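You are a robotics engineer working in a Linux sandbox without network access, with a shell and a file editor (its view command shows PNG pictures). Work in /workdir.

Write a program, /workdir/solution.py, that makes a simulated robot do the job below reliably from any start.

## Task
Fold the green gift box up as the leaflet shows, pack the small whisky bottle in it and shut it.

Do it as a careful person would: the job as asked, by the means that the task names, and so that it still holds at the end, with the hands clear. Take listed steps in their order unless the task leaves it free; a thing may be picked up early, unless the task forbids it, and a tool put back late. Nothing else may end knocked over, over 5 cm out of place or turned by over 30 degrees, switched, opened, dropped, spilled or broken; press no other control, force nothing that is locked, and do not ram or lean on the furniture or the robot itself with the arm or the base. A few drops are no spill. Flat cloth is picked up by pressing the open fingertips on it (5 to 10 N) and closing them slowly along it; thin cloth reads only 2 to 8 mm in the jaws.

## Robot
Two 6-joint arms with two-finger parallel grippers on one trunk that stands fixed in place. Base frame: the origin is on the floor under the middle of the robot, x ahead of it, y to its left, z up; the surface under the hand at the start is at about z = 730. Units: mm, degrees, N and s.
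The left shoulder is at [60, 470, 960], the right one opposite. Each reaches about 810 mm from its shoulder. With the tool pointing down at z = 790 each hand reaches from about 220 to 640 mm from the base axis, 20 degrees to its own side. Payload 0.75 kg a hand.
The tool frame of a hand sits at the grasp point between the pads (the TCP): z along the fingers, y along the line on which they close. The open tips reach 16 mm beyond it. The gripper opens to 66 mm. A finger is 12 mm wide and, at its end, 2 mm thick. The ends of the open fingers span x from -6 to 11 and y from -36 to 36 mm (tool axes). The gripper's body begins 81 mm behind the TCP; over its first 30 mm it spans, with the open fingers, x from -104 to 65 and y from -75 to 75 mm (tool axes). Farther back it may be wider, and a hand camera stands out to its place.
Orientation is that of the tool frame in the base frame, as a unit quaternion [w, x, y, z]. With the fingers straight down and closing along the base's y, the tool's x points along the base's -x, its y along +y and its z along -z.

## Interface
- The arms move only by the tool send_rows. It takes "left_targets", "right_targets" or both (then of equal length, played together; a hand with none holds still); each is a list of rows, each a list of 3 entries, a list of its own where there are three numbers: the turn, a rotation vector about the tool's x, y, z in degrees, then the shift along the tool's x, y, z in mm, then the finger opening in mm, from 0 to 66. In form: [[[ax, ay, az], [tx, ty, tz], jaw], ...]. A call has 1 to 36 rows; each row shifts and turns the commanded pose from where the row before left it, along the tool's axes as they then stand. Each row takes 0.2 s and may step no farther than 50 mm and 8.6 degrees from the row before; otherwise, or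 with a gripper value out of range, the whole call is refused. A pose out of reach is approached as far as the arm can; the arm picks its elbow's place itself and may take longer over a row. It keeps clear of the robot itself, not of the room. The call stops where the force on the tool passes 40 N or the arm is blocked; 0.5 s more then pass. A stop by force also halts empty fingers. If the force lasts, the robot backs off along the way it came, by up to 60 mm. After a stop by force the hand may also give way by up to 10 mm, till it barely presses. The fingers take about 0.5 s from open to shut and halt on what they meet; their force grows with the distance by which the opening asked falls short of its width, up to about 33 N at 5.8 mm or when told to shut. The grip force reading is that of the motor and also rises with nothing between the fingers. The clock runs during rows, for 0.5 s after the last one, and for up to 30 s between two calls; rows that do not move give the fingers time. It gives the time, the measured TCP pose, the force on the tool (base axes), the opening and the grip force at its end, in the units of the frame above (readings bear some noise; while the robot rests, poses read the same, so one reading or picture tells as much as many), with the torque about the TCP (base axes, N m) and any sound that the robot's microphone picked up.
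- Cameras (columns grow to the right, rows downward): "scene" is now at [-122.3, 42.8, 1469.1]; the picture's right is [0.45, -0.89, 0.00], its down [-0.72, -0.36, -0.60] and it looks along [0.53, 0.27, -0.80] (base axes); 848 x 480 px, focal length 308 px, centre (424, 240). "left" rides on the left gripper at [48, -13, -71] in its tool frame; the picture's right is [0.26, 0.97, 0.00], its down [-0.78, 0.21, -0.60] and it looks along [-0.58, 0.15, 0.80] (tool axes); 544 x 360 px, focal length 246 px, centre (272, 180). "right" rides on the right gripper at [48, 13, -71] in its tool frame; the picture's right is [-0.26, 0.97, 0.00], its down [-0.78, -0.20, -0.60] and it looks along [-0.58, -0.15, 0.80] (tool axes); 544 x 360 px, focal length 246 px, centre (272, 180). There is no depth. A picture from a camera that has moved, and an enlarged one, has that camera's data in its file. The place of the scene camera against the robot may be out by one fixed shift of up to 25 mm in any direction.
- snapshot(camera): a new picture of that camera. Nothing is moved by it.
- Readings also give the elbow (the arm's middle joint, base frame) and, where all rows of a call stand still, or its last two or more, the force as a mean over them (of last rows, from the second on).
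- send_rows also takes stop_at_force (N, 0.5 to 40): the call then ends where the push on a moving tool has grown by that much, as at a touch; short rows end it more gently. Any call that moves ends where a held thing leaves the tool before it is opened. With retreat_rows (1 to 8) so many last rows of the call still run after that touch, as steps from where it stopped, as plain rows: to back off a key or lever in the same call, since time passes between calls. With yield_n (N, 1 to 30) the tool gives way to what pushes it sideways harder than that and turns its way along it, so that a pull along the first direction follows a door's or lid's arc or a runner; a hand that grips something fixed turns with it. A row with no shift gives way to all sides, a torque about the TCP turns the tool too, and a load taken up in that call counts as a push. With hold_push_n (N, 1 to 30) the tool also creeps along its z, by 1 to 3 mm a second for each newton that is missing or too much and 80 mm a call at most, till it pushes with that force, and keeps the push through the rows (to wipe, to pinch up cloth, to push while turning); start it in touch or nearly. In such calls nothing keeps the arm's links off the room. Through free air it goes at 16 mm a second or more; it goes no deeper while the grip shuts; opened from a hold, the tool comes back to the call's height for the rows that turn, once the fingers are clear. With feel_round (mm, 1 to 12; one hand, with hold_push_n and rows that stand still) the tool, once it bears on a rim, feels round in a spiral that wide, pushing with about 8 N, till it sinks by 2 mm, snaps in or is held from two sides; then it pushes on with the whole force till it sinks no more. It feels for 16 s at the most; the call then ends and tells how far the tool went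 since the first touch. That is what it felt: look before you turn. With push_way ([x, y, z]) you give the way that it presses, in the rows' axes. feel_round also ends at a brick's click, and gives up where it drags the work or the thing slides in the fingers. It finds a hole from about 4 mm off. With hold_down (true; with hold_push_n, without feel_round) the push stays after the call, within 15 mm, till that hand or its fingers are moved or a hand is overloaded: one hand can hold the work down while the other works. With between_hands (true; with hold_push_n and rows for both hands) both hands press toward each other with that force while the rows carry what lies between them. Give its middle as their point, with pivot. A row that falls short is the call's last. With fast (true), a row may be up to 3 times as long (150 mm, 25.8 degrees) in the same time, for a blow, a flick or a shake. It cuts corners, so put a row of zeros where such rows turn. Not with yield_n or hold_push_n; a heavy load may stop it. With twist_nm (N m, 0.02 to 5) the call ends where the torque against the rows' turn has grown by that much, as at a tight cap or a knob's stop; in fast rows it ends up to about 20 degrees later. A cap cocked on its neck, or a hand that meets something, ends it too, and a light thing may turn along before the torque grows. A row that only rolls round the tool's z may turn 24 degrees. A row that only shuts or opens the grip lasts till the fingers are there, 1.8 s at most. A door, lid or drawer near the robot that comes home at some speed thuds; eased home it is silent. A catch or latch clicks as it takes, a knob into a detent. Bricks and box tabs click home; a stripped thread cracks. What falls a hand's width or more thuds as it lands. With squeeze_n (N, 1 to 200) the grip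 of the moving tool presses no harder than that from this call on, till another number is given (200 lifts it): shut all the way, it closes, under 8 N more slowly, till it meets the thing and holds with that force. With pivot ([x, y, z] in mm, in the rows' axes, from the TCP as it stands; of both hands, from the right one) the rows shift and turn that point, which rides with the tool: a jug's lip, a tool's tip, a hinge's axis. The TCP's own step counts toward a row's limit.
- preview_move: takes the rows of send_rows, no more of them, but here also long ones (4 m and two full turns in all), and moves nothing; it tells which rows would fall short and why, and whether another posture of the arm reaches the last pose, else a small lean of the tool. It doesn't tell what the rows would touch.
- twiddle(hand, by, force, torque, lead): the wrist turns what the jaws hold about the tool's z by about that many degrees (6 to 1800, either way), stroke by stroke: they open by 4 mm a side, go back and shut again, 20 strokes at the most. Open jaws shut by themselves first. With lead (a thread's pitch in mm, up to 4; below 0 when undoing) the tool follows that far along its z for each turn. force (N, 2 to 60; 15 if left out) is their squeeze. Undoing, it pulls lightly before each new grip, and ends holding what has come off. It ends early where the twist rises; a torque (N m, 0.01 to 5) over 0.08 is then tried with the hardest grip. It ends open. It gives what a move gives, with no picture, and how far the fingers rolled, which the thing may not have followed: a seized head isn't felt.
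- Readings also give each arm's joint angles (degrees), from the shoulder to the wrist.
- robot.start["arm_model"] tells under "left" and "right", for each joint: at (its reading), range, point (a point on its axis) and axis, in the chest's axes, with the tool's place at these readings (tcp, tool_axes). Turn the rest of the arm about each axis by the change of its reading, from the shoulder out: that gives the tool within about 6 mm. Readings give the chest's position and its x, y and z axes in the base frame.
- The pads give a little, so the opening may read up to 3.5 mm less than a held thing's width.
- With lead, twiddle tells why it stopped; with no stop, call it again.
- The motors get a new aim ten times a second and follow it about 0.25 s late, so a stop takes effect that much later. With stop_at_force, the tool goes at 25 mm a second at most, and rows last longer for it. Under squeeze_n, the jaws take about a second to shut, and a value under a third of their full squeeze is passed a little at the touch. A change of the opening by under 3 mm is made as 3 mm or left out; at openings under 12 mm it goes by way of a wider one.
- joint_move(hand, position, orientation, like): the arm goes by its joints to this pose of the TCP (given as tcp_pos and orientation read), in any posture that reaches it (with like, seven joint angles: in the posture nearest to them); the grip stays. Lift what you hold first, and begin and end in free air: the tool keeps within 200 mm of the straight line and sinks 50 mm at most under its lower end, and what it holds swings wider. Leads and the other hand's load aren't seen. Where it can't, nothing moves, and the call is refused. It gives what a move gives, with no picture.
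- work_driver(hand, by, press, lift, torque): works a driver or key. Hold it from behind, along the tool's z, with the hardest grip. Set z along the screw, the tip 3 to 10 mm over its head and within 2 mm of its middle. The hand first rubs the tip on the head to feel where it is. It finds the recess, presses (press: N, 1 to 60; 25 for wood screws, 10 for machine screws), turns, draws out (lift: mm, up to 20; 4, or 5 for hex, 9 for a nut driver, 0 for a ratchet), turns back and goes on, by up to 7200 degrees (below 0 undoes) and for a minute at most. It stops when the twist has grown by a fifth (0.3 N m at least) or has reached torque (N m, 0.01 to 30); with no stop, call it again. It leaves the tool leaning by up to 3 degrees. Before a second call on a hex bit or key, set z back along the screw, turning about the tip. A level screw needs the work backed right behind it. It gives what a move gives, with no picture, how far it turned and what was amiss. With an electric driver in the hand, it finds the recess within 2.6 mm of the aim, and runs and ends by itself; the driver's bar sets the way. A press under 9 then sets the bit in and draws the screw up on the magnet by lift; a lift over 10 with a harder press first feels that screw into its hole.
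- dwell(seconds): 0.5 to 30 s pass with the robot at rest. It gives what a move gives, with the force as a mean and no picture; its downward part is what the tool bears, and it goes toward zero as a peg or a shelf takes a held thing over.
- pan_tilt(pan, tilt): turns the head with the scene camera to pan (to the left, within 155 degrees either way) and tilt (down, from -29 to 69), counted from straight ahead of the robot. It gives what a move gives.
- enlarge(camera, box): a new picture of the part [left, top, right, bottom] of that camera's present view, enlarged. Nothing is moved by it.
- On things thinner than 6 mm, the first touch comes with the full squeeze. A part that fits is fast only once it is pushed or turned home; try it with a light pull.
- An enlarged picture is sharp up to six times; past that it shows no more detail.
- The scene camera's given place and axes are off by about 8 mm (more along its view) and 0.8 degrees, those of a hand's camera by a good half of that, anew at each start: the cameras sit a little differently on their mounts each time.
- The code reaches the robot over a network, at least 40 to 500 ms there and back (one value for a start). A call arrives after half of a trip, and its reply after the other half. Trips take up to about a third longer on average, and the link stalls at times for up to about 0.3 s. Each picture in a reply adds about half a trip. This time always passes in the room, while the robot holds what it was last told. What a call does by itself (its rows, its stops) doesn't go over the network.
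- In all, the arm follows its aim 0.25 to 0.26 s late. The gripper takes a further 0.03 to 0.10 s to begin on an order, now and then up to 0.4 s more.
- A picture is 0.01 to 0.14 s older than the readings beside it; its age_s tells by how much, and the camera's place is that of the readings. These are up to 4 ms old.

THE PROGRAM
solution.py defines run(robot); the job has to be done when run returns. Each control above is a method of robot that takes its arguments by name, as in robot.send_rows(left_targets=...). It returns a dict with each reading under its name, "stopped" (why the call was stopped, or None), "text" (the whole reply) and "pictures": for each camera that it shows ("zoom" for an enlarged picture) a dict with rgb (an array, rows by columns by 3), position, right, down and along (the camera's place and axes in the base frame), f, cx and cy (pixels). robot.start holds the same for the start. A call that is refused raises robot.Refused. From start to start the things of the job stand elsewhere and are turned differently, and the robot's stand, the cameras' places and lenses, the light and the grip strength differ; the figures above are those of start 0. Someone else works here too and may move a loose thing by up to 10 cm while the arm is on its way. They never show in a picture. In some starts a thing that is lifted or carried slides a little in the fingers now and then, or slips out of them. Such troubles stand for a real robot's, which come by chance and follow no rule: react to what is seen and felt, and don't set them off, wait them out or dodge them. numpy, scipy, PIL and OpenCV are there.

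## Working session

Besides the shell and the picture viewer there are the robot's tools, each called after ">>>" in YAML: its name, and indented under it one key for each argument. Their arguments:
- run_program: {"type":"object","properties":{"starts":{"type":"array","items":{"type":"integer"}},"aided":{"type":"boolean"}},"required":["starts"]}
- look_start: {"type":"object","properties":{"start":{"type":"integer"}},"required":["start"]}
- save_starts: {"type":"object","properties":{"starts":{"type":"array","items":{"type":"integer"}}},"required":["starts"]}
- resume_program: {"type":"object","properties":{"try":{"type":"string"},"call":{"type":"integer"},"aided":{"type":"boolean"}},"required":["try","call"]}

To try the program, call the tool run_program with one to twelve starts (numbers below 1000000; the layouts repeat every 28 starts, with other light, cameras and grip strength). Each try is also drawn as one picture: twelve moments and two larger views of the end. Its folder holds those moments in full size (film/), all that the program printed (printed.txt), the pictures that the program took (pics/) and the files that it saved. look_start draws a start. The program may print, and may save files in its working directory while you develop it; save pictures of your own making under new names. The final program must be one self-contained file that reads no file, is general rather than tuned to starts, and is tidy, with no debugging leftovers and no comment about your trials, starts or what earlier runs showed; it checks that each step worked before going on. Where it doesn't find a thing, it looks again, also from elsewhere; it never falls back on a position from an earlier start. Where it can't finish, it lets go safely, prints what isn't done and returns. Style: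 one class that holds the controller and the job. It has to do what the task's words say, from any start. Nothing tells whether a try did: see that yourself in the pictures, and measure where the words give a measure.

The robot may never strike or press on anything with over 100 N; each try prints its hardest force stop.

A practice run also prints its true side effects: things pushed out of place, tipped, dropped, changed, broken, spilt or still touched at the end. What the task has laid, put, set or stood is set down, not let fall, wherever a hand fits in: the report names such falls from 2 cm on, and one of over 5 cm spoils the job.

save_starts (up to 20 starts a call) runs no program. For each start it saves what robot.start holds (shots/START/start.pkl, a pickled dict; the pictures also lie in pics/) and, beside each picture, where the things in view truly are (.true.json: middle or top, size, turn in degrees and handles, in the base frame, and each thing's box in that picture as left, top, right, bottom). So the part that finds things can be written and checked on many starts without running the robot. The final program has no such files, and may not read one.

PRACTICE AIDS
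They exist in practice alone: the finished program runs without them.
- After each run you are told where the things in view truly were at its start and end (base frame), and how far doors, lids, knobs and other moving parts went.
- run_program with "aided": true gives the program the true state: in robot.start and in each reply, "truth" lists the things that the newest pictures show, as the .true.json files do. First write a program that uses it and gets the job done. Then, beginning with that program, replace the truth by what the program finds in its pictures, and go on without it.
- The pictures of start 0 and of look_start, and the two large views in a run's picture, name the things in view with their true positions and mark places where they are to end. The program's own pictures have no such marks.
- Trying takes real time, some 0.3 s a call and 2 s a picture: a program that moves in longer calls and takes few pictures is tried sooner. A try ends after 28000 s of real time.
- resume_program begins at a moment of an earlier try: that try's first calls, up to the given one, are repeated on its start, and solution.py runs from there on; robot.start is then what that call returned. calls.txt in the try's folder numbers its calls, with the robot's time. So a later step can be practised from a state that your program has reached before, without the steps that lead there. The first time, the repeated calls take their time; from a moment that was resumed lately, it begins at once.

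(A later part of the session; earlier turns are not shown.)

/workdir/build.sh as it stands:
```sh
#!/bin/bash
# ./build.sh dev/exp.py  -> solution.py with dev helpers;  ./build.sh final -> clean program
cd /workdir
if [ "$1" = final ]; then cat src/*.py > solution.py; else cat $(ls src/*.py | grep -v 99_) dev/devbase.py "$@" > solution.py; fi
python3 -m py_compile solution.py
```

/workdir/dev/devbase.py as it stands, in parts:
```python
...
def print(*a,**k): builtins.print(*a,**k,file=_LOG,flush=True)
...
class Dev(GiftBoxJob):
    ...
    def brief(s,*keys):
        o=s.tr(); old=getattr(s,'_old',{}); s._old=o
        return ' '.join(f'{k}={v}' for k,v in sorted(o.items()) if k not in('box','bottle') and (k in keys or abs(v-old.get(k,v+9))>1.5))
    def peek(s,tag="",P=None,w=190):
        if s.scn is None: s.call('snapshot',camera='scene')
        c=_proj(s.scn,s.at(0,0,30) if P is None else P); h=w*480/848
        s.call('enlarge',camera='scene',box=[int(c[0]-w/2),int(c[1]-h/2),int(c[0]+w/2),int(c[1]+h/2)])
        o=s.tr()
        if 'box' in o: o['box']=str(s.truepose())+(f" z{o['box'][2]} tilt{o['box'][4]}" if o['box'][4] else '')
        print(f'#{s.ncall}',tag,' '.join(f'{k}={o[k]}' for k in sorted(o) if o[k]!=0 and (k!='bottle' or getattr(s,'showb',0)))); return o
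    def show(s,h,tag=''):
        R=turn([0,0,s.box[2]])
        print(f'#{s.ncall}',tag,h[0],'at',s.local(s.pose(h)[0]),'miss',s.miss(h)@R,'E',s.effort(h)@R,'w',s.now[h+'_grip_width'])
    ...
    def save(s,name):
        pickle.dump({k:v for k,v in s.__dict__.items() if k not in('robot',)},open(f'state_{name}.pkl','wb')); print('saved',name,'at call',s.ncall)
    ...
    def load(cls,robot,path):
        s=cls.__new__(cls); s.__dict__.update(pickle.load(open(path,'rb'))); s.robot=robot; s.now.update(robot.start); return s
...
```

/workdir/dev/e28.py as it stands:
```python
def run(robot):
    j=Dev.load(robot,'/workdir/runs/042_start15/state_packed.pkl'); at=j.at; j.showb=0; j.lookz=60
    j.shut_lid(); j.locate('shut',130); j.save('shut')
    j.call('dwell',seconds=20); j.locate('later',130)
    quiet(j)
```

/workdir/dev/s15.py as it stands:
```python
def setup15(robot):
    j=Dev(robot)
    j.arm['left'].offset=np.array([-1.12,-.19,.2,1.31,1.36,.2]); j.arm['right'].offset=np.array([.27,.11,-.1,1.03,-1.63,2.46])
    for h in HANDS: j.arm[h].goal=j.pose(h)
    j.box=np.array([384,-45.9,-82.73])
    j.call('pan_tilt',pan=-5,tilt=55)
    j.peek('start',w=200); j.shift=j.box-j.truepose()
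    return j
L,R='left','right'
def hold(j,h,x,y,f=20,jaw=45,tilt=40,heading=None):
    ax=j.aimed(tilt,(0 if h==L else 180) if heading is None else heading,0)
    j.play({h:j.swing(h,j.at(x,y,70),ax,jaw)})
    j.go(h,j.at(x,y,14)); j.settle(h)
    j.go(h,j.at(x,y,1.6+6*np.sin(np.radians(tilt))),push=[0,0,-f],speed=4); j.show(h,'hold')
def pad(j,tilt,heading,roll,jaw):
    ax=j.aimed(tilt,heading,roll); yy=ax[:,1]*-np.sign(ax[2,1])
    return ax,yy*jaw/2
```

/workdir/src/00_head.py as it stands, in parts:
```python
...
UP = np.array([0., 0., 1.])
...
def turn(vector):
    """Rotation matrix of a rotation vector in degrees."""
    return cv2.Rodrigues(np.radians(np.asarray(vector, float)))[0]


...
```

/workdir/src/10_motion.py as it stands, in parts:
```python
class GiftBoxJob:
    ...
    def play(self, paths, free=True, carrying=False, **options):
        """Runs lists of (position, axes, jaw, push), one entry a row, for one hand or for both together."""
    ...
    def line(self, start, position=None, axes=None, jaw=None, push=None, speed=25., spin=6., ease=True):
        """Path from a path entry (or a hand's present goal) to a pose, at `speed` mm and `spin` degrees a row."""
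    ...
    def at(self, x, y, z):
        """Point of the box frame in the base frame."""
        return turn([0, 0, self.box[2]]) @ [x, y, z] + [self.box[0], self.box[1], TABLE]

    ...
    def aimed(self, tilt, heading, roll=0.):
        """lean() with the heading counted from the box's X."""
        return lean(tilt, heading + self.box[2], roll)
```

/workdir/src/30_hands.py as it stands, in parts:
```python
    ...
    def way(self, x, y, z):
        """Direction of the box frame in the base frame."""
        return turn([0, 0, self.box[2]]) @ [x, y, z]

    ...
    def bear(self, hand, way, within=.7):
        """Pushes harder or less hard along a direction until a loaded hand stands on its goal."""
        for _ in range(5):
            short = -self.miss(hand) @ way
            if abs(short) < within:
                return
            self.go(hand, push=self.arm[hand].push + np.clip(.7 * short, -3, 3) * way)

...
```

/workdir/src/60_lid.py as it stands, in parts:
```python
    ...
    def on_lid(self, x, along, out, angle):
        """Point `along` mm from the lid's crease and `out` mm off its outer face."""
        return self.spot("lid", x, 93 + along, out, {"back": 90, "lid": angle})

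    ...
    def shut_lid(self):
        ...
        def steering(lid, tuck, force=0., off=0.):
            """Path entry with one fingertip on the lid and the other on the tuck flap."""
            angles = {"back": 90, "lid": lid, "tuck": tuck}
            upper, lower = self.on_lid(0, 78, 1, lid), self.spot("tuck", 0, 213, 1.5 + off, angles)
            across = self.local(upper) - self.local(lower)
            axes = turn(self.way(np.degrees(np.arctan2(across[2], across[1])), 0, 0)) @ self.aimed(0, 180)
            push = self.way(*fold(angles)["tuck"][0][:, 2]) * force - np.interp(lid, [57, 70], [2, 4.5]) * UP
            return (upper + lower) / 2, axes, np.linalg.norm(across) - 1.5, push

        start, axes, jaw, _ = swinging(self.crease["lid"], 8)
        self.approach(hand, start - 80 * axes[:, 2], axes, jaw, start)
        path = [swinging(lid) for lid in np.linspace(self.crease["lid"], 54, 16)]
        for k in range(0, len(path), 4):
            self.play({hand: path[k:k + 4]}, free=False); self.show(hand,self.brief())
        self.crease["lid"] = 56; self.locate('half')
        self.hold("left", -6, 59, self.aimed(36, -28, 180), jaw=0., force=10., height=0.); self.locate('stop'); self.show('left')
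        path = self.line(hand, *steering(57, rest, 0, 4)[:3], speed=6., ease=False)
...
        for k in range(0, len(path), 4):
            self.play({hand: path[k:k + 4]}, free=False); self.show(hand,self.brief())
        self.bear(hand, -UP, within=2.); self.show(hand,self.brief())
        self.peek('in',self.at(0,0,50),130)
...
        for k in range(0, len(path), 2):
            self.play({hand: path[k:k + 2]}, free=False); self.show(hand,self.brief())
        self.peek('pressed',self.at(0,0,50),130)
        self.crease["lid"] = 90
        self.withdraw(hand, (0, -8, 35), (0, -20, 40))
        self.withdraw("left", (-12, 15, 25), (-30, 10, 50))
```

View /tmp/m.png

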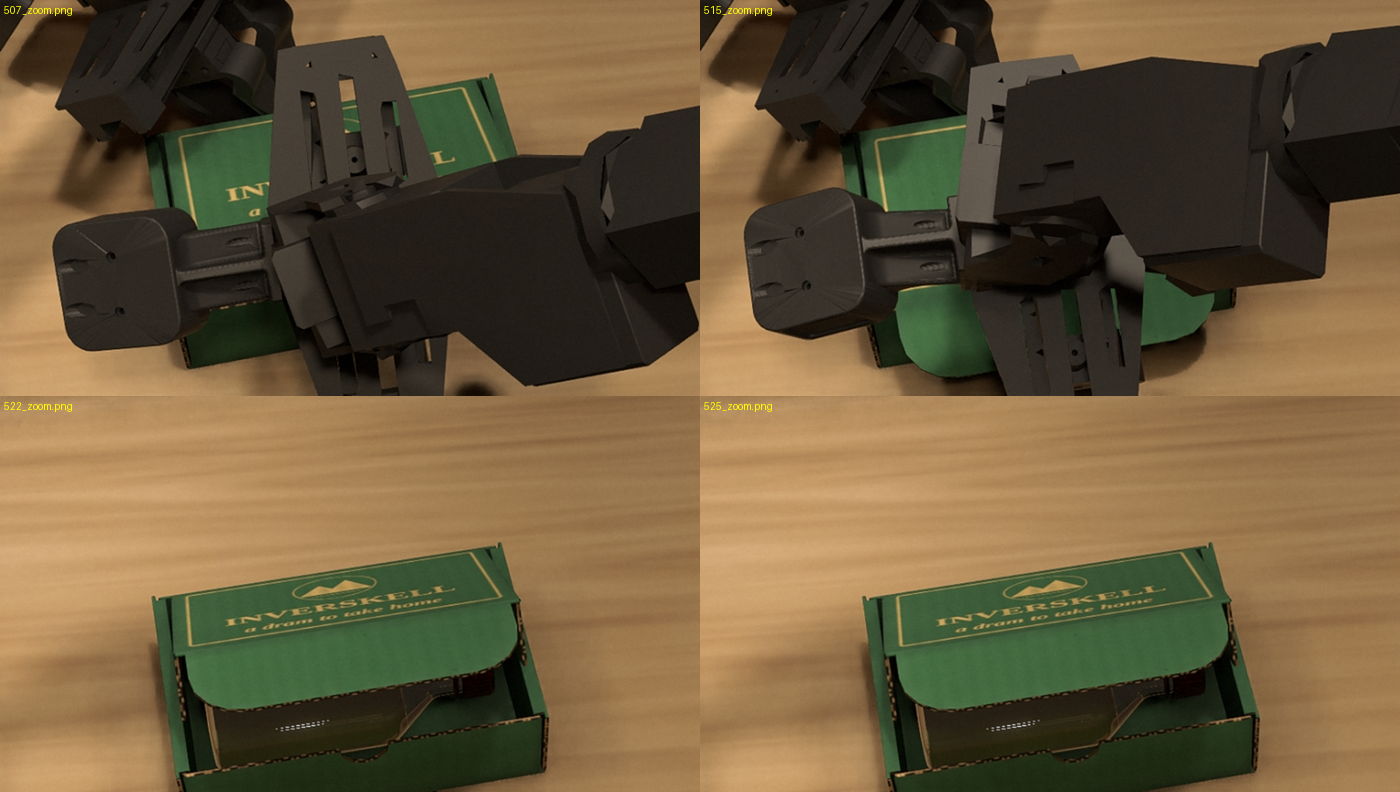

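```bash
cd /workdir && python3 - <<'E'
s=open('src/60_lid.py').read()
a=s.index("        path = self.line(hand, *steering(57"); b=s.index("        self.peek('pressed'")
s=s[:a]+'''        path = self.line(hand, *steering(57, rest, 0, 4)[:3], speed=6., ease=False)
        path += [steering(*entry) for entry in np.linspace((58, rest, 0), (61, 112, 3), 12)]
        path += [steering(lid, np.interp(lid, [68, 78], [112, 104]), 3) for lid in range(63, 79, 2)]
        for k in range(0, len(path), 4):
            self.play({hand: path[k:k + 4]}, free=False); self.show(hand,self.brief())
        self.bear(hand, -UP, within=2.); self.show(hand,self.brief())
        self.peek('in',self.at(0,0,50),130)
        _, axes, jaw, push = self.line(hand, push=self.arm[hand].push)[-1]
        tilt, path = np.degrees(np.arccos(-axes[2, 2])), []
        for f, lid in zip(np.r_[np.linspace(.1, 1, 10), 1, 1, 1, 1], np.r_[np.linspace(77, 83, 10), 86, 89, 91, 92]):
            across = turn([tilt * (1 - f), 0, 0])
            position = self.on_lid(0, 78 + 8 * f, 1, lid) - self.way(*across[:, 1]) * (jaw + 10 * f) / 2
            path.append((position, turn(self.way(tilt * (1 - f), 0, 0)) @ self.aimed(0, 180), jaw + 10 * f,
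                         push * max(1 - 2 * f, 0) + min(2 * f, 1) * (push[2] - (lid - 77) / 5) * UP))
        for k in range(0, len(path), 2):
            self.play({hand: path[k:k + 2]}, free=False); self.show(hand,self.brief())
'''+s[b:]
s=s.replace("* force - UP\n","* force - np.interp(lid, [57, 70], [2, 4.5]) * UP\n")
open('src/60_lid.py','w').write(s)
E
./build.sh dev/s15.py dev/e28.py && python3 dev/dry.py runs/042_start15/state_packed.pkl
```

```text
dry ok: calls 33 time 46
```

>>> resume_program:
  try: "042_start15"
  call: 417
  aided: true

```text
start 15: the program ran to its end; ended at 858 s after 39 calls; force stops 0; side effects: none; picture: runs/045_start15/film.png
truly, at the start (base frame, mm): green gift box middle [382.0, -50.0, 731.0], turned -83.0 degrees; small whisky bottle middle [469.0, 257.0, 796.0], turned 32.0 degrees; green gift box inside top [386.0, -50.0, 732.0], turned -83.0 degrees; green gift box front wall middle [311.0, -58.0, 731.0], turned to 0.0 degrees (shut 90.0, open 0.0); green gift box right front ear middle [324.0, -158.0, 731.0], turned to -0.0 degrees (shut 90.0, open 0.0); green gift box right outer wall middle [394.0, -152.0, 731.0], turned to -0.0 degrees (shut 90.0, open 0.0); green gift box right wall top middle [397.0, -175.0, 731.0], turned to 0.0 degrees (shut 90.0, open 0.0); green gift box left inner wall middle [366.0, 97.0, 731.0], turned to 0.0 degrees (shut 90.0, open 0.0); green gift box right inner wall middle [399.0, -197.0, 731.0], turned to 0.0 degrees (shut 90.0, open 0.0); green gift box back wall middle [454.0, -42.0, 731.0], turned to -0.0 degrees (shut 90.0, open 0.0); green gift box left wall top middle [368.0, 74.0, 731.0], turned to 0.0 degrees (shut 90.0, open 0.0); green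 gift box left front ear middle [301.0, 41.0, 731.0], turned to -0.0 degrees (shut 90.0, open 0.0); green gift box right back ear middle [464.0, -142.0, 731.0], turned to 0.0 degrees (shut 90.0, open 0.0); green gift box left outer wall middle [371.0, 51.0, 731.0], turned to -0.0 degrees (shut 90.0, open 0.0); end post middle [496.0, 405.0, 753.0], turned 90.0 degrees; green gift box left back ear middle [441.0, 57.0, 731.0], turned to 0.0 degrees (shut 90.0, open 0.0)
truly, at the end (base frame, mm): green gift box middle [417.0, -11.0, 731.0], turned -84.0 degrees; small whisky bottle middle [421.0, -10.0, 746.0], turned 8.0 degrees; green gift box inside top [421.0, -10.0, 732.0], turned -84.0 degrees; green gift box right wall top middle [424.0, -89.0, 773.0], turned to 89.2 degrees (shut 90.0, open 0.0); green gift box left wall top middle [409.0, 68.0, 773.0], turned to 88.0 degrees (shut 90.0, open 0.0); green gift box right front ear middle [395.0, -92.0, 751.0], turned to 89.4 degrees (shut 90.0, open 0.0); green gift box right outer wall middle [425.0, -91.0, 752.0], turned to 89.3 degrees (shut 90.0, open 0.0); green gift box right lid wing middle [422.0, -83.0, 756.0], turned to 88.5 degrees (shut 90.0, open 0.0); green gift box right inner wall middle [424.0, -86.0, 753.0], turned to 89.8 degrees (shut 90.0, open 0.0); green gift box left outer wall middle [409.0, 70.0, 752.0], turned to 89.3 degrees (shut 90.0, open 0.0); end post middle [496.0, 405.0, 753.0], turned 90.0 degrees; green gift box left lid wing middle [408.0, 62.0, 756.0], turned to 88.5 degrees (shut 90.0, open 0.0); green gift box left inner wall middle [409.0, 65.0, 753.0], turned to 91.0 degrees (shut 90.0, open 0.0); folded red t-shirt middle [452.0, -464.0, 759.0], turned -89.0 degrees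; folded red t-shirt middle [469.0, -459.0, 739.0], turned -91.0 degrees; green gift box lid middle [417.0, -11.0, 771.0], turned to 91.1 degrees (shut 90.0, open 0.0)
truly, parts that move: green gift box front wall turns from 90 (shut) to 0 (open) degrees: 0 at the start, 0 to 89.4 on the way, 89.2 at the end; green gift box right front ear turns from 90 (shut) to 0 (open) degrees: -0 at the start, -0 to 89.4 on the way, 89.4 at the end; green gift box right outer wall turns from 90 (shut) to 0 (open) degrees: -0 at the start, -0 to 89.3 on the way, 89.3 at the end; green gift box right wall top turns from 90 (shut) to 0 (open) degrees: 0 at the start, 0 to 89.2 on the way, 89.2 at the end; green gift box left inner wall turns from 90 (shut) to 0 (open) degrees: 0 at the start, 0 to 91 on the way, 91 at the end; green gift box right inner wall turns from 90 (shut) to 0 (open) degrees: 0 at the start, 0 to 89.8 on the way, 89.8 at the end; green gift box back wall turns from 90 (shut) to 0 (open) degrees: -0 at the start, -0 to 91.8 on the way, 91.3 at the end; green gift box left wall top turns from 90 (shut) to 0 (open) degrees: 0 at the start, 0 to 88 on the way, 88 at the end
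```

```bash
cd /workdir && ./lf 60 250 && ./mz 4 2 600
```

```text
#423 lid=-15 tuck=57 r at [ 1.1 48.5 126. ] miss [ 1.1 -1. 0.5] E [-1.3 1.2 -1. ] w 56.0
#424 lid=7.6 r at [ 0.7 10.5 131.4] miss [ 0.7 -1.6 2.9] E [-1.9 1.8 -2.6] w 56.0
#425 lid=27 r at [ 1. -19.2 123. ] miss [1. 0.9 5.4] E [-1.6 1. -4. ] w 56.0
#426 lid=48 wR=85 r at [ -0. -44.3 99.6] miss [-0. 1.5 4.6] E [-0.6 0.3 -3.3] w 55.7
#427 half B=92 box=[417. -5.7 -85.6] lid=48 tuck=57 wL=87 wR=85
#430 stop B=92 box=[416.9 -5.7 -85.6] lid=48 tuck=57 wL=87 wR=85
#430 l at [-11.2 61.7 0.7] miss [-5.3 2.6 -2.8] E [ 1.6 0.2 -9.8] w 0.0
#431 lid=56 tuck=66 wR=87 r at [ 0.9 -33.8 85.6] miss [ 0.9 -0.3 -1.6] E [-0.2 0.1 -1.2] w 37.1
#432 lid=59 tuck=73 r at [ 0.7 -34.9 81.8] miss [ 0.7 -2.3 -0.7] E [-0.9 1.8 -3.4] w 34.2
#433 tuck=93 r at [ 0.6 -32.9 77.8] miss [ 0.6 -2.3 -0.8] E [-0.9 3.1 -3.8] w 28.8
#434 lid=62 tuck=110 r at [ 0.9 -30.4 75.1] miss [ 0.9 -0.7 1.5] E [-1.5 4.4 -5.4] w 26.6
#435 lid=69 tuck=114 r at [ 3. -33.5 62.4] miss [3. 0.1 0.2] E [-1.9 4.4 -5.9] w 24.6
#436 lid=74 r at [ 4.1 -33.3 53.4] miss [4.1 2.7 0.1] E [-1.4 3.2 -5. ] w 27.5
#436 r at [ 4.1 -33.3 53.4] miss [4.1 2.7 0.1] E [-1.4 3.2 -5. ] w 27.5
#437 in B=92 box=[417.8 -10.6 -84.4] lid=74 tuck=113 wL=88 wR=88
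#438 lid=77 tuck=101 r at [ 6.6 -36.2 51.3] miss [ 6.6 2.8 -2.9] E [-1.5 1.5 -3.4] w 28.5
#439 tuck=99 r at [ 6.3 -41. 52.8] miss [ 6.3 1.8 -1.2] E [-2.5 1.5 -5.5] w 31.7
#440 lid=79 r at [ 5. -46.3 52.6] miss [ 5. 0.1 -1.5] E [-2.2 1.1 -5.5] w 31.7
#441 r at [ 4.4 -49.9 52.9] miss [ 4.4 -0.1 -1.6] E [-1.8 0.9 -5.4] w 34.6
#442 lid=82 tuck=96 r at [ 3.5 -52. 52.6] miss [ 3.5 0.9 -2.5] E [-0.8 0.1 -4.3] w 37.8
#443 lid=88 tuck=92 r at [ 2.5 -53.1 44.3] miss [ 2.5 0.5 -1.8] E [-0.6 0.1 -5.8] w 37.8
#444 lid=91 tuck=89 r at [ 2.9 -53.5 40.2] miss [ 2.9 0.2 -1.4] E [-1. 0.4 -7. ] w 37.8
#445 pressed B=92 box=[416.9 -10.7 -84.5] lid=91 tuck=88 wL=88 wR=88
#452 shut box=[416.8 -10.8 -84.3] wL=88 wR=88
saved shut at call 452
#454 later box=[416.8 -10.8 -84.3] wL=88 wR=88
```

View /tmp/m.png

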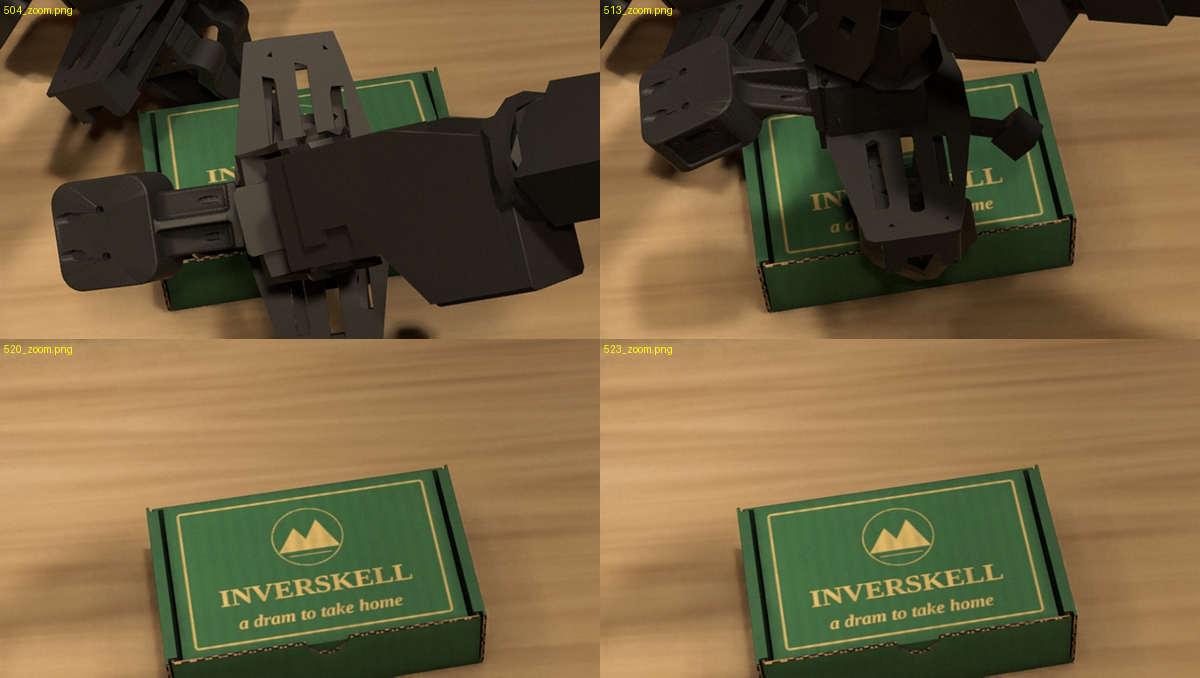

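```bash
cd /workdir
mkdir -p bak && cp -r src bak/src_045
for r in 026 029 030 031 033 036; do echo == $r; grep "box=" runs/${r}_start15/log.txt | tr -s ' ' | cut -c1-170 | tail -4; ls runs/${r}_start15/pics | grep zoom.png | tail -4 | tr '\n' ' '; done; cat runs/031_start15/pics/$(ls runs/031_start15/pics | grep zoom.json | tail -1)
```

```text
== 026
#102 bend B=-0.2 box=[385.8 -21. -85. ] ebL=1.2 ebR=0.5 efL=-36 efR=-36 iL=0.6 lid=0.1 oL=-0.5 oR=0.3 tL=-0.2 wR=0.6
#104 bend B=-0.2 F=91 box=[385.9 -20.9 -85.1] ebL=1.2 ebR=0.5 efL=-36 efR=-36 iL=0.6 oL=-0.5 oR=0.3 tL=-0.2 wR=0.6
#106 bend B=-0.2 F=91 box=[385.9 -20.9 -85.1] ebL=1.2 ebR=0.5 efL=-36 efR=-36 iL=0.6 oL=-0.5 oR=0.3 tL=-0.2 wR=0.6
#110 back B B=-0.2 F=91 box=[385.9 -20.9 -85.1] ebL=1.2 efL=-36 efR=-36 iL=0.6 lid=0.1 oL=-0.5 oR=0.3 tL=-0.2 wL=0.2
132_zoom.png 134_zoom.png 136_zoom.png 141_zoom.png == 029
#107 bend B=140 F=91 box=[385. -19.7 -85. ] ebL=-2.5 ebR=-2.2 efL=-36 iL=0.4 lid=0.4 tL=-0.4 wL=0.2 wR=7.4
#109 bend B=146 F=91 box=[385. -19.7 -84.9] ebL=-8.0 ebR=-8.0 efL=-36 iL=0.3 lid=0.4 tL=-0.4 wL=0.2 wR=7.4
#115 max B=155 F=91 box=[383.4 -20.3 -85.5] ebL=-34 ebR=-34 efL=-36 iL=0.3 lid=0.4 tL=-0.3 wL=0.2 wR=7.4
#119 back B B=91 F=91 box=[383.5 -20.2 -85.6] ebL=-15 efL=-36 efR=-36 iL=0.4 lid=0.4 tL=-0.3 wL=0.2 wR=7.1
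139_zoom.png 141_zoom.png 147_zoom.png 152_zoom.png == 030
#187 back box=[411. -6.5 -87. ] ebL=-15 ebR=89 efL=-36 efR=87 iR=0.1 wL=0.2 wR=7.1
#193 held B=84 F=83 box=[411.1 -6.4 -87. ] ebR=89 efR=87 iR=0.1 lid=-0.6 tR=-0.1 wL=0.2 wR=7.1
#206 pinched B=84 F=84 box=[ 453.2 -17.5 -102. ] ebL=-15 ebR=88 efL=-28 efR=87 iR=0.2 tR=-0.2 wR=7.1
#208 front B=84 F=84 box=[ 453.2 -17.5 -102. ] ebR=88 efL=-28 efR=87 iR=0.2 lid=-0.6 tR=-0.2 wR=7.1
229_zoom.png 235_zoom.png 249_zoom.png 252_zoom.png == 031
#211 pinched B=84 F=87 box=[412.1 -6.3 -87.2] ebL=-15 ebR=88 efL=161 efR=87 iR=0.2 oL=0.1 tR=-0.2 wR=7.1
#213 front F=87 box=[412. -6.3 -87.2] ebL=-15 ebR=88 efL=87 efR=87 iR=0.2 oL=0.1 tR=-0.2 wL=0.2 wR=7.1
#232 pinched B=88 box=[412.1 -6.2 -87.2] ebL=161 ebR=88 efL=87 efR=87 iR=0.4 lid=-0.4 tR=-0.4 wL=0.2
#239 back box=[416.2 -4.5 -87.8] ebL=87 efL=87 efR=87 iR=0.1 tR=-0.1 wL=0.2 wR=7.1
257_zoom.png 259_zoom.png 279_zoom.png 287_zoom.png == 033
#254 under B=86 F=74 box=[416.1 1.4 -86.1] z748.0 tilt17 ebL=87 ebR=88 efL=87 efR=87 iR=-0.9 lid=-0.3 oL=0.1 oR=-0.2 tR=-1.0
#256 down B=86 F=90 box=[418.7 -0.3 -87.5] ebL=87 ebR=88 efL=87 efR=87 iR=4.9 lid=-0.3 oL=0.1 oR=2.8 tR=5.1 wR=7.1
#270 pinch B=86 F=90 box=[421.9 -1.1 -86.4] ebL=87 ebR=90 efL=87 efR=90 iR=92 lid=-0.3 oL=0.1 oR=90 tR=89 wR=7.1
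#277 sideR box=[422. -1.1 -86.4] ebL=87 efL=87 efR=89 iR=90 oL=0.1 oR=89 tR=88 wL=0.2 wR=7.1
306_zoom.png 308_zoom.png 323_zoom.png 330_zoom.png == 036
#285 lifted B=88 F=90 box=[419.7 -4.5 -86.9] ebL=87 efL=87 iR=90 lid=-0.3 oL=0.2 oR=89 tR=89 wL=0.2 wR=7.1
#292 under B=88 F=90 box=[419.3 -3.7 -86.2] z767.0 tilt1 ebL=87 efL=87 iR=90 lid=-0.3 oL=0.2 oR=89 tR=89 wL=0.2 wR=7.1
#294 down B=88 F=90 box=[421.3 -3.7 -86.2] ebL=87 efL=87 iL=4.8 iR=90 lid=-0.3 oL=9.4 oR=89 tL=5.3 tR=89 wL=0.2 wR=7.1
#312 sideL box=[424.3 -3.5 -86.2] ebL=89 efL=89 iL=90 iR=90 oL=89 oR=89 tL=89 tR=89 wL=0.2 wR=7.1
347_zoom.png 350_zoom.png 369_zoom.png 371_zoom.png {"position": [-114.9, -8.2, 1466.6], "right": [-0.0883, -0.9961, 0.0], "down": [-0.8157, 0.0723, -0.5739], "along": [0.5716, -0.0507, -0.8189], "f": 1584.1, "cx": 525.8, "cy": 318.4, "age_s": 0.127}
```

```bash
cd /workdir && python3 dev/mont.py 2 848 $(ls runs/029_start15/pics/*zoom.png | tail -1) $(ls runs/031_start15/pics/*zoom.png | tail -1); cat dev/mont.py
```

```text
import sys
from PIL import Image, ImageDraw
def mont(files,out='/tmp/m.png',cols=2,w=848):
    ims=[Image.open(f).convert('RGB') for f in files]
    h=max(int(im.height*w/im.width) for im in ims)
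    rows=(len(ims)+cols-1)//cols
    W=Image.new('RGB',(w*cols,h*rows))
    for i,im in enumerate(ims):
        im=im.resize((w,int(im.height*w/im.width)),Image.LANCZOS); ImageDraw.Draw(im).text((4,4),files[i].split('/')[-1],fill=(255,255,0))
        W.paste(im,((i%cols)*w,(i//cols)*h))
    W.save(out)
if __name__=='__main__':
    mont(sys.argv[3:],cols=int(sys.argv[1]),w=int(sys.argv[2]))
```

View /tmp/m.png

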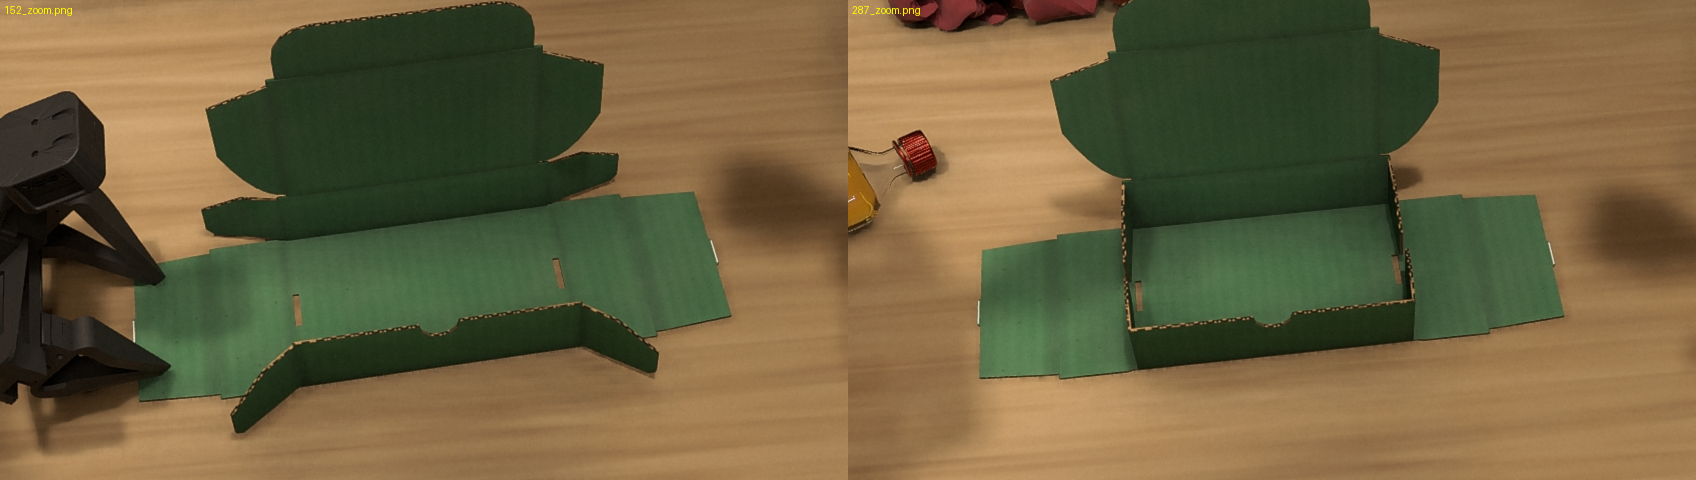

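```bash
cd /workdir && cat > /tmp/rect.py <<'E'
import pickle,numpy as np,cv2,sys
from PIL import Image
ims=[]
for n in range(int(sys.argv[1]),int(sys.argv[2])):
    s=pickle.load(open(f'shots/{n}/start.pkl','rb')); p=s['pictures']['scene']
    X,Y=np.meshgrid(np.arange(800,140,-3.),np.arange(620,-560,-3.),indexing='ij')
    d=np.stack([X,Y,0*X+730],-1)-p['position']; z=d@np.array(p['along'])
    u=p['cx']+p['f']*(d@np.array(p['right']))/z; v=p['cy']+p['f']*(d@np.array(p['down']))/z
    im=cv2.remap(p['rgb'],(u-.5).astype('f4'),(v-.5).astype('f4'),cv2.INTER_LINEAR).copy()
    for x in(200,400,600): cv2.line(im,(0,(800-x)//3),(8,(800-x)//3),(255,255,255))
    for y in(-300,0,300): cv2.line(im,((620-y)//3,212),((620-y)//3,220),(255,255,255))
    cv2.putText(im,str(n),(4,14),0,.5,(255,255,0)); ims.append(im)
while len(ims)%4: ims.append(0*im)
Image.fromarray(np.vstack([np.hstack(ims[i:i+4]) for i in range(0,len(ims),4)])).save('/tmp/m.png')
E
python3 /tmp/rect.py 0 20
```

```text
(no output)
```

View /tmp/m.png

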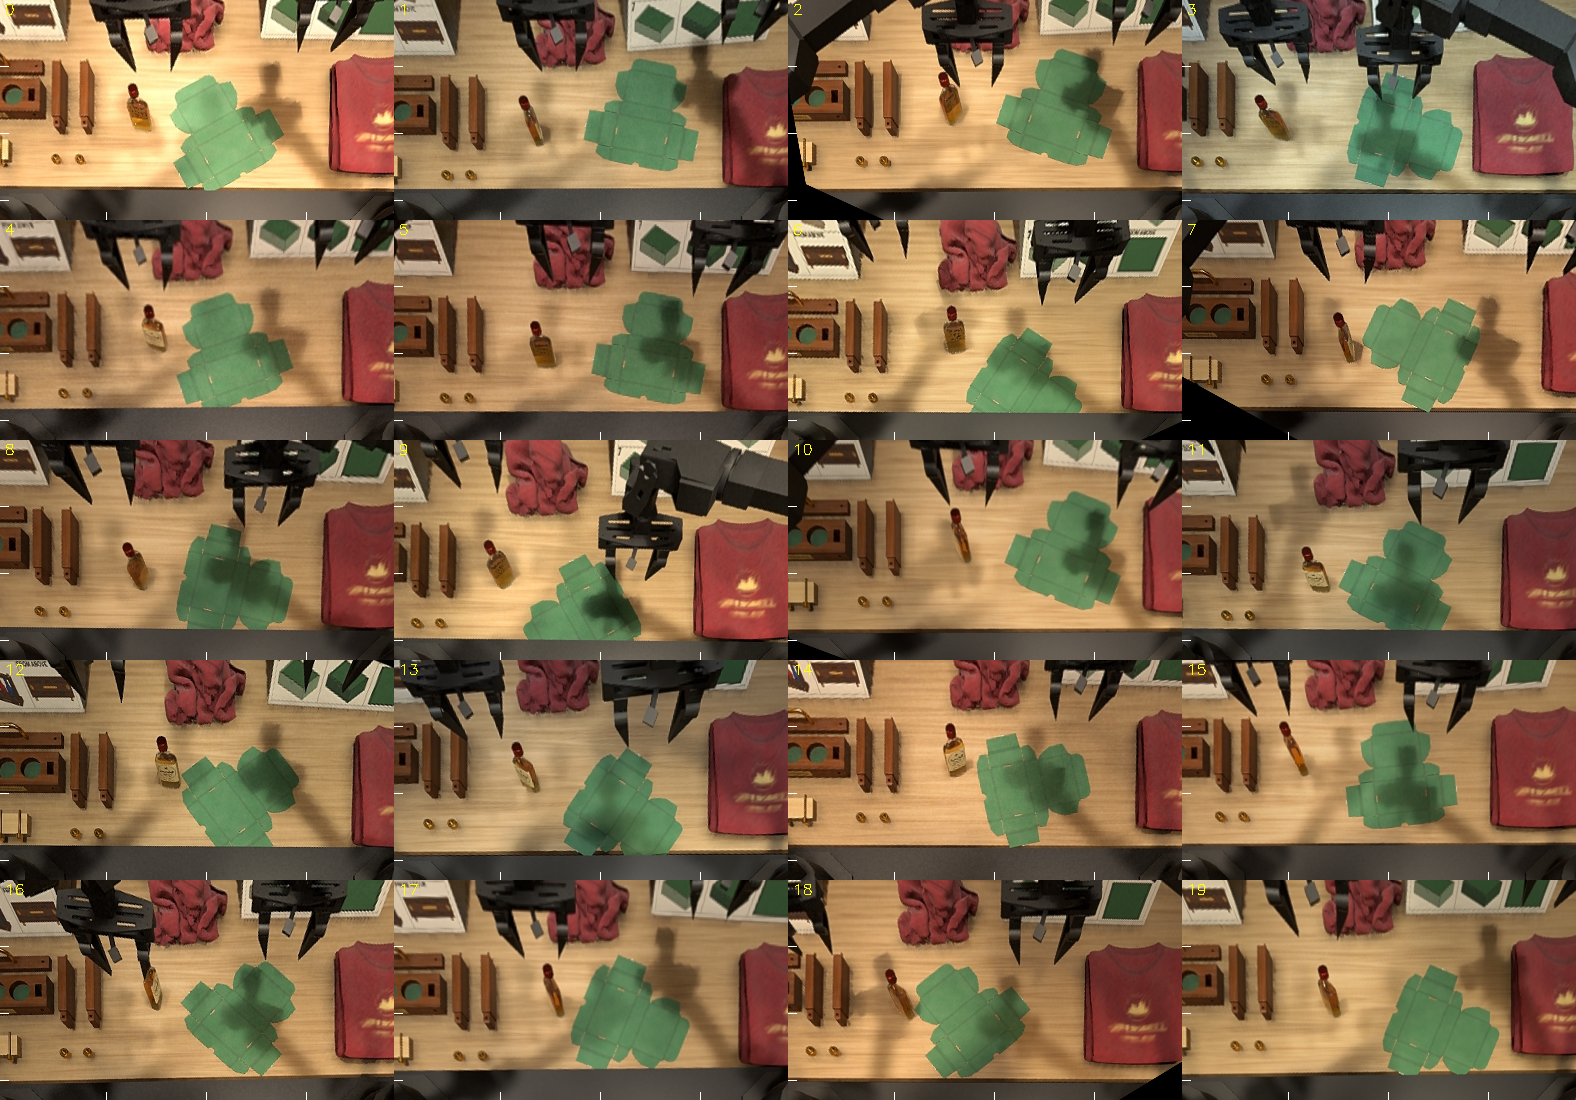

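```bash
cd /workdir && cat > /tmp/col.py <<'E'
import pickle,numpy as np,cv2,sys,json,glob
for n in range(32):
    s=pickle.load(open(f'shots/{n}/start.pkl','rb')); T=json.load(open(glob.glob(f'shots/{n}/pics/*scene.true.json')[0]))['things']
    b=[t for t in T if t['name']=='green gift box'][0]['centre']; bo=[t for t in T if 'whisky' in t['name']]
    o=f'{n:2d}'
    for cam in('scene','left','right'):
        p=s['pictures'][cam]; f=cv2.GaussianBlur(p['rgb'].astype('f4'),(0,0),1); g=np.log((f[...,1]+4)/(f[...,0]+4)); v=f.max(-1)
        X,Y=np.meshgrid(np.arange(260,560,3.),np.arange(-250,280,3.))
        d=np.stack([X,Y,0*X+730],-1)-p['position']; z=d@np.array(p['along'])
        u=p['cx']+p['f']*(d@np.array(p['right']))/z; w=p['cy']+p['f']*(d@np.array(p['down']))/z
        ok=(u>0)&(w>0)&(u<g.shape[1]-1)&(w<g.shape[0]-1); G=g[w[ok].astype(int),u[ok].astype(int)]; V=v[w[ok].astype(int),u[ok].astype(int)]
        pc=lambda a:' '.join(f'{x:5.2f}' for x in np.percentile(a,[5,50,95])) if len(a)>50 else ' '*17
        o+=f' | c {pc(G[(G>.16)&(V>45)])} w {pc(G[(G<.1)&(V>70)])}'
        if cam=='scene': o+=f' pl {np.median(g[400:440,380:460]):.2f} v{np.median(V):.0f}'
    print(o)
E
python3 /tmp/col.py; cat dev/e4.py | head -30; grep -l "cal.pkl" dev/*.py
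```

```text
 0 | c  0.21  0.26  0.30 w -0.42 -0.15 -0.01 pl -0.16 v195 | c  0.27  0.32  0.36 w -0.52 -0.18 -0.10 | c  0.23  0.28  0.32 w -0.35 -0.27 -0.02
 1 | c  0.29  0.37  0.40 w -0.24 -0.18 -0.15 pl -0.05 v173 | c  0.29  0.34  0.38 w -0.32 -0.21 -0.19 | c  0.30  0.35  0.39 w -0.23 -0.20  0.00
 2 | c  0.26  0.31  0.35 w -0.33 -0.23 -0.18 pl -0.09 v215 | c  0.33  0.39  0.44 w -0.21 -0.17 -0.15 | c  0.27  0.31  0.35 w -0.24 -0.22  0.02
 3 | c  0.34  0.48  0.52 w -0.09 -0.06 -0.03 pl 0.10 v161 | c  0.30  0.37  0.41 w -0.20 -0.18 -0.16 | c  0.28  0.35  0.39 w -0.23 -0.21 -0.09
 4 | c  0.21  0.30  0.33 w -0.34 -0.25 -0.10 pl -0.11 v155 | c  0.24  0.31  0.35 w -0.33 -0.23 -0.19 | c  0.22  0.29  0.33 w -0.33 -0.26 -0.06
 5 | c  0.24  0.30  0.34 w -0.43 -0.25 -0.18 pl -0.27 v169 | c  0.21  0.26  0.30 w -0.49 -0.27 -0.25 | c  0.24  0.29  0.33 w -0.27 -0.25 -0.11
 6 | c  0.24  0.33  0.36 w -0.32 -0.21 -0.16 pl -0.09 v193 | c  0.20  0.32  0.34 w -0.47 -0.21 -0.18 | c  0.25  0.31  0.35 w -0.34 -0.23 -0.17
 7 | c  0.22  0.29  0.33 w -0.44 -0.24 -0.10 pl -0.11 v147 | c  0.21  0.25  0.29 w -0.58 -0.28 -0.23 | c  0.22  0.27  0.30 w -0.29 -0.26  0.05
 8 | c  0.24  0.31  0.36 w -0.38 -0.23 -0.13 pl -0.08 v127 | c  0.27  0.33  0.39 w -0.27 -0.19 -0.16 | c  0.30  0.35  0.40 w -0.24 -0.20 -0.16
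 9 | c  0.24  0.33  0.37 w -0.25 -0.22 -0.10 pl -0.08 v193 | c  0.23  0.29  0.33 w -0.29 -0.25 -0.20 | c  0.26  0.33  0.37 w -0.29 -0.23 -0.22
10 | c  0.26  0.31  0.34 w -0.27 -0.23 -0.20 pl -0.10 v179 | c  0.28  0.34  0.38 w -0.24 -0.20 -0.18 | c  0.26  0.31  0.34 w -0.26 -0.23 -0.13
11 | c  0.28  0.37  0.41 w -0.23 -0.19 -0.09 pl -0.07 v141 | c                   w -0.22 -0.20 -0.18 | c  0.26  0.34  0.38 w -0.26 -0.22 -0.13
12 | c  0.27  0.34  0.38 w -0.26 -0.21 -0.13 pl -0.23 v146 | c  0.26  0.31  0.35 w -0.43 -0.22 -0.20 | c  0.27  0.32  0.36 w -0.40 -0.22 -0.05
13 | c  0.28  0.37  0.41 w -0.22 -0.18 -0.11 pl -0.04 v148 | c  0.26  0.30  0.34 w -0.59 -0.24 -0.21 | c  0.27  0.33  0.37 w -0.24 -0.22 -0.14
14 | c  0.23  0.28  0.32 w -0.31 -0.25 -0.16 pl -0.17 v168 | c                   w                   | c  0.27  0.32  0.36 w -0.29 -0.21 -0.05
15 | c  0.25  0.31  0.35 w -0.29 -0.24 -0.14 pl -0.14 v168 | c  0.28  0.34  0.38 w -0.57 -0.20 -0.11 | c  0.26  0.31  0.35 w -0.28 -0.23 -0.10
16 | c  0.24  0.31  0.35 w -0.29 -0.23 -0.13 pl -0.15 v163 | c  0.27  0.32  0.36 w -0.24 -0.21 -0.19 | c  0.26  0.32  0.36 w -0.25 -0.20 -0.04
17 | c  0.24  0.33  0.37 w -0.33 -0.22 -0.10 pl -0.12 v134 | c  0.30  0.35  0.38 w -0.31 -0.21 -0.18 | c  0.29  0.35  0.40 w -0.31 -0.24 -0.15
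18 | c  0.22  0.29  0.33 w -0.34 -0.28 -0.12 pl -0.15 v147 | c  0.30  0.39  0.41 w -1.21 -0.38 -0.07 | c  0.25  0.32  0.36 w -0.31 -0.25 -0.20
19 | c  0.25  0.34  0.37 w -0.30 -0.22 -0.18 pl -0.11 v174 | c  0.28  0.34  0.37 w -0.30 -0.21 -0.18 | c  0.32  0.38  0.42 w -0.19 -0.17 -0.07
20 | c  0.24  0.31  0.35 w -0.29 -0.23 -0.09 pl -0.08 v174 | c  0.24  0.28  0.32 w -0.67 -0.25 -0.22 | c  0.21  0.26  0.31 w -0.33 -0.28 -0.08
21 | c  0.26  0.31  0.34 w -0.44 -0.24 -0.21 pl -0.15 v176 | c  0.25  0.30  0.33 w -0.29 -0.25 -0.23 | c  0.28  0.32  0.35 w -0.24 -0.23 -0.08
22 | c  0.24  0.31  0.35 w -0.31 -0.26 -0.17 pl -0.15 v145 | c  0.27  0.34  0.37 w -0.24 -0.21 -0.19 | c  0.27  0.32  0.37 w -0.30 -0.24 -0.19
23 | c  0.25  0.33  0.36 w -0.30 -0.22 -0.10 pl -0.09 v155 | c  0.24  0.35  0.39 w -0.29 -0.20 -0.17 | c  0.25  0.32  0.36 w -0.32 -0.23 -0.02
24 | c  0.27  0.31  0.35 w -0.38 -0.21 -0.06 pl -0.11 v221 | c  0.28  0.34  0.38 w -0.34 -0.20 -0.14 | c  0.28  0.32  0.36 w -0.23 -0.14 -0.03
25 | c  0.21  0.27  0.30 w -0.49 -0.28 -0.13 pl -0.13 v138 | c  0.25  0.30  0.34 w -0.61 -0.24 -0.22 | c  0.26  0.31  0.35 w -0.39 -0.23 -0.12
26 | c  0.22  0.29  0.33 w -0.34 -0.26 -0.23 pl -0.15 v206 | c  0.28  0.34  0.38 w -0.27 -0.21 -0.19 | c  0.25  0.31  0.35 w -0.29 -0.24 -0.15
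27 | c  0.29  0.37  0.41 w -0.39 -0.18 -0.15 pl -0.10 v151 | c                   w                   | c  0.29  0.34  0.38 w -0.23 -0.21 -0.04
28 | c  0.24  0.32  0.36 w -0.44 -0.22 -0.11 pl -0.13 v154 | c  0.27  0.34  0.38 w -0.48 -0.19 -0.14 | c  0.25  0.32  0.36 w -0.31 -0.23 -0.09
29 | c  0.24  0.31  0.34 w -0.30 -0.23 -0.15 pl -0.16 v167 | c  0.25  0.31  0.35 w -0.30 -0.22 -0.20 | c  0.24  0.31  0.35 w -0.25 -0.22 -0.06
30 | c  0.27  0.34  0.37 w -0.31 -0.22 -0.19 pl -0.08 v174 | c  0.27  0.32  0.36 w -0.43 -0.24 -0.22 | c  0.32  0.35  0.39 w -0.22 -0.21  0.01
31 | c  0.25  0.34  0.38 w -0.22 -0.19 -0.09 pl -0.09 v166 | c  0.27  0.34  0.38 w -0.22 -0.19 -0.13 | c  0.27  0.33  0.37 w -0.23 -0.21 -0.10
def run(robot):
    j=setup15(robot); at=j.at; L,R='left','right'
    j.go(L,at(-30,0,120),j.aimed(35,0,0),jaw=40); j.show(L)
    j.go(L,at(-30,0,15)); j.show(L); j.settle(L); j.show(L)
    j.go(L,at(-30,0,5),push=[0,0,-8],speed=4); j.show(L,'hold')
    j.peek('held')
    # A: closed, y in tilt plane
    for name,tilt,jaw,y in(('A',18,0,-20),('B',25,66,-20)):
        ax=j.aimed(tilt,180,90); off=ax[:,1]*np.sign(ax[2,1])*(jaw/2+2)   # lowest edge -> tip centre
        P=lambda x,z: at(x,y,z)+off
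        j.go(R,P(180,80),ax,jaw=jaw); j.go(R,P(180,10)); j.show(R); j.settle(R); j.show(R,name)
        j.go(R,P(178,0),push=[0,0,-2],speed=3); j.show(R,'down'); print('low edge',j.local(j.pose(R)[0]-off))
        for x in(172,168,165,162):
            j.go(R,P(x,0),push=[0,0,-2],speed=2); j.show(R,f'x{x}')
        j.peek('pushed',at(150,0,0))
        for x,z in((161,4),(160,8),(158,14),(155,22)):
            j.go(R,P(x,z),speed=2,free=False); j.show(R,f'{x},{z}'); o=j.peek('',at(150,0,0))
        j.call('snapshot',camera='right')
        j.go(R,P(185,22),speed=4); j.peek('released',at(150,0,0))
dev/e2.py
dev/t2.py
```

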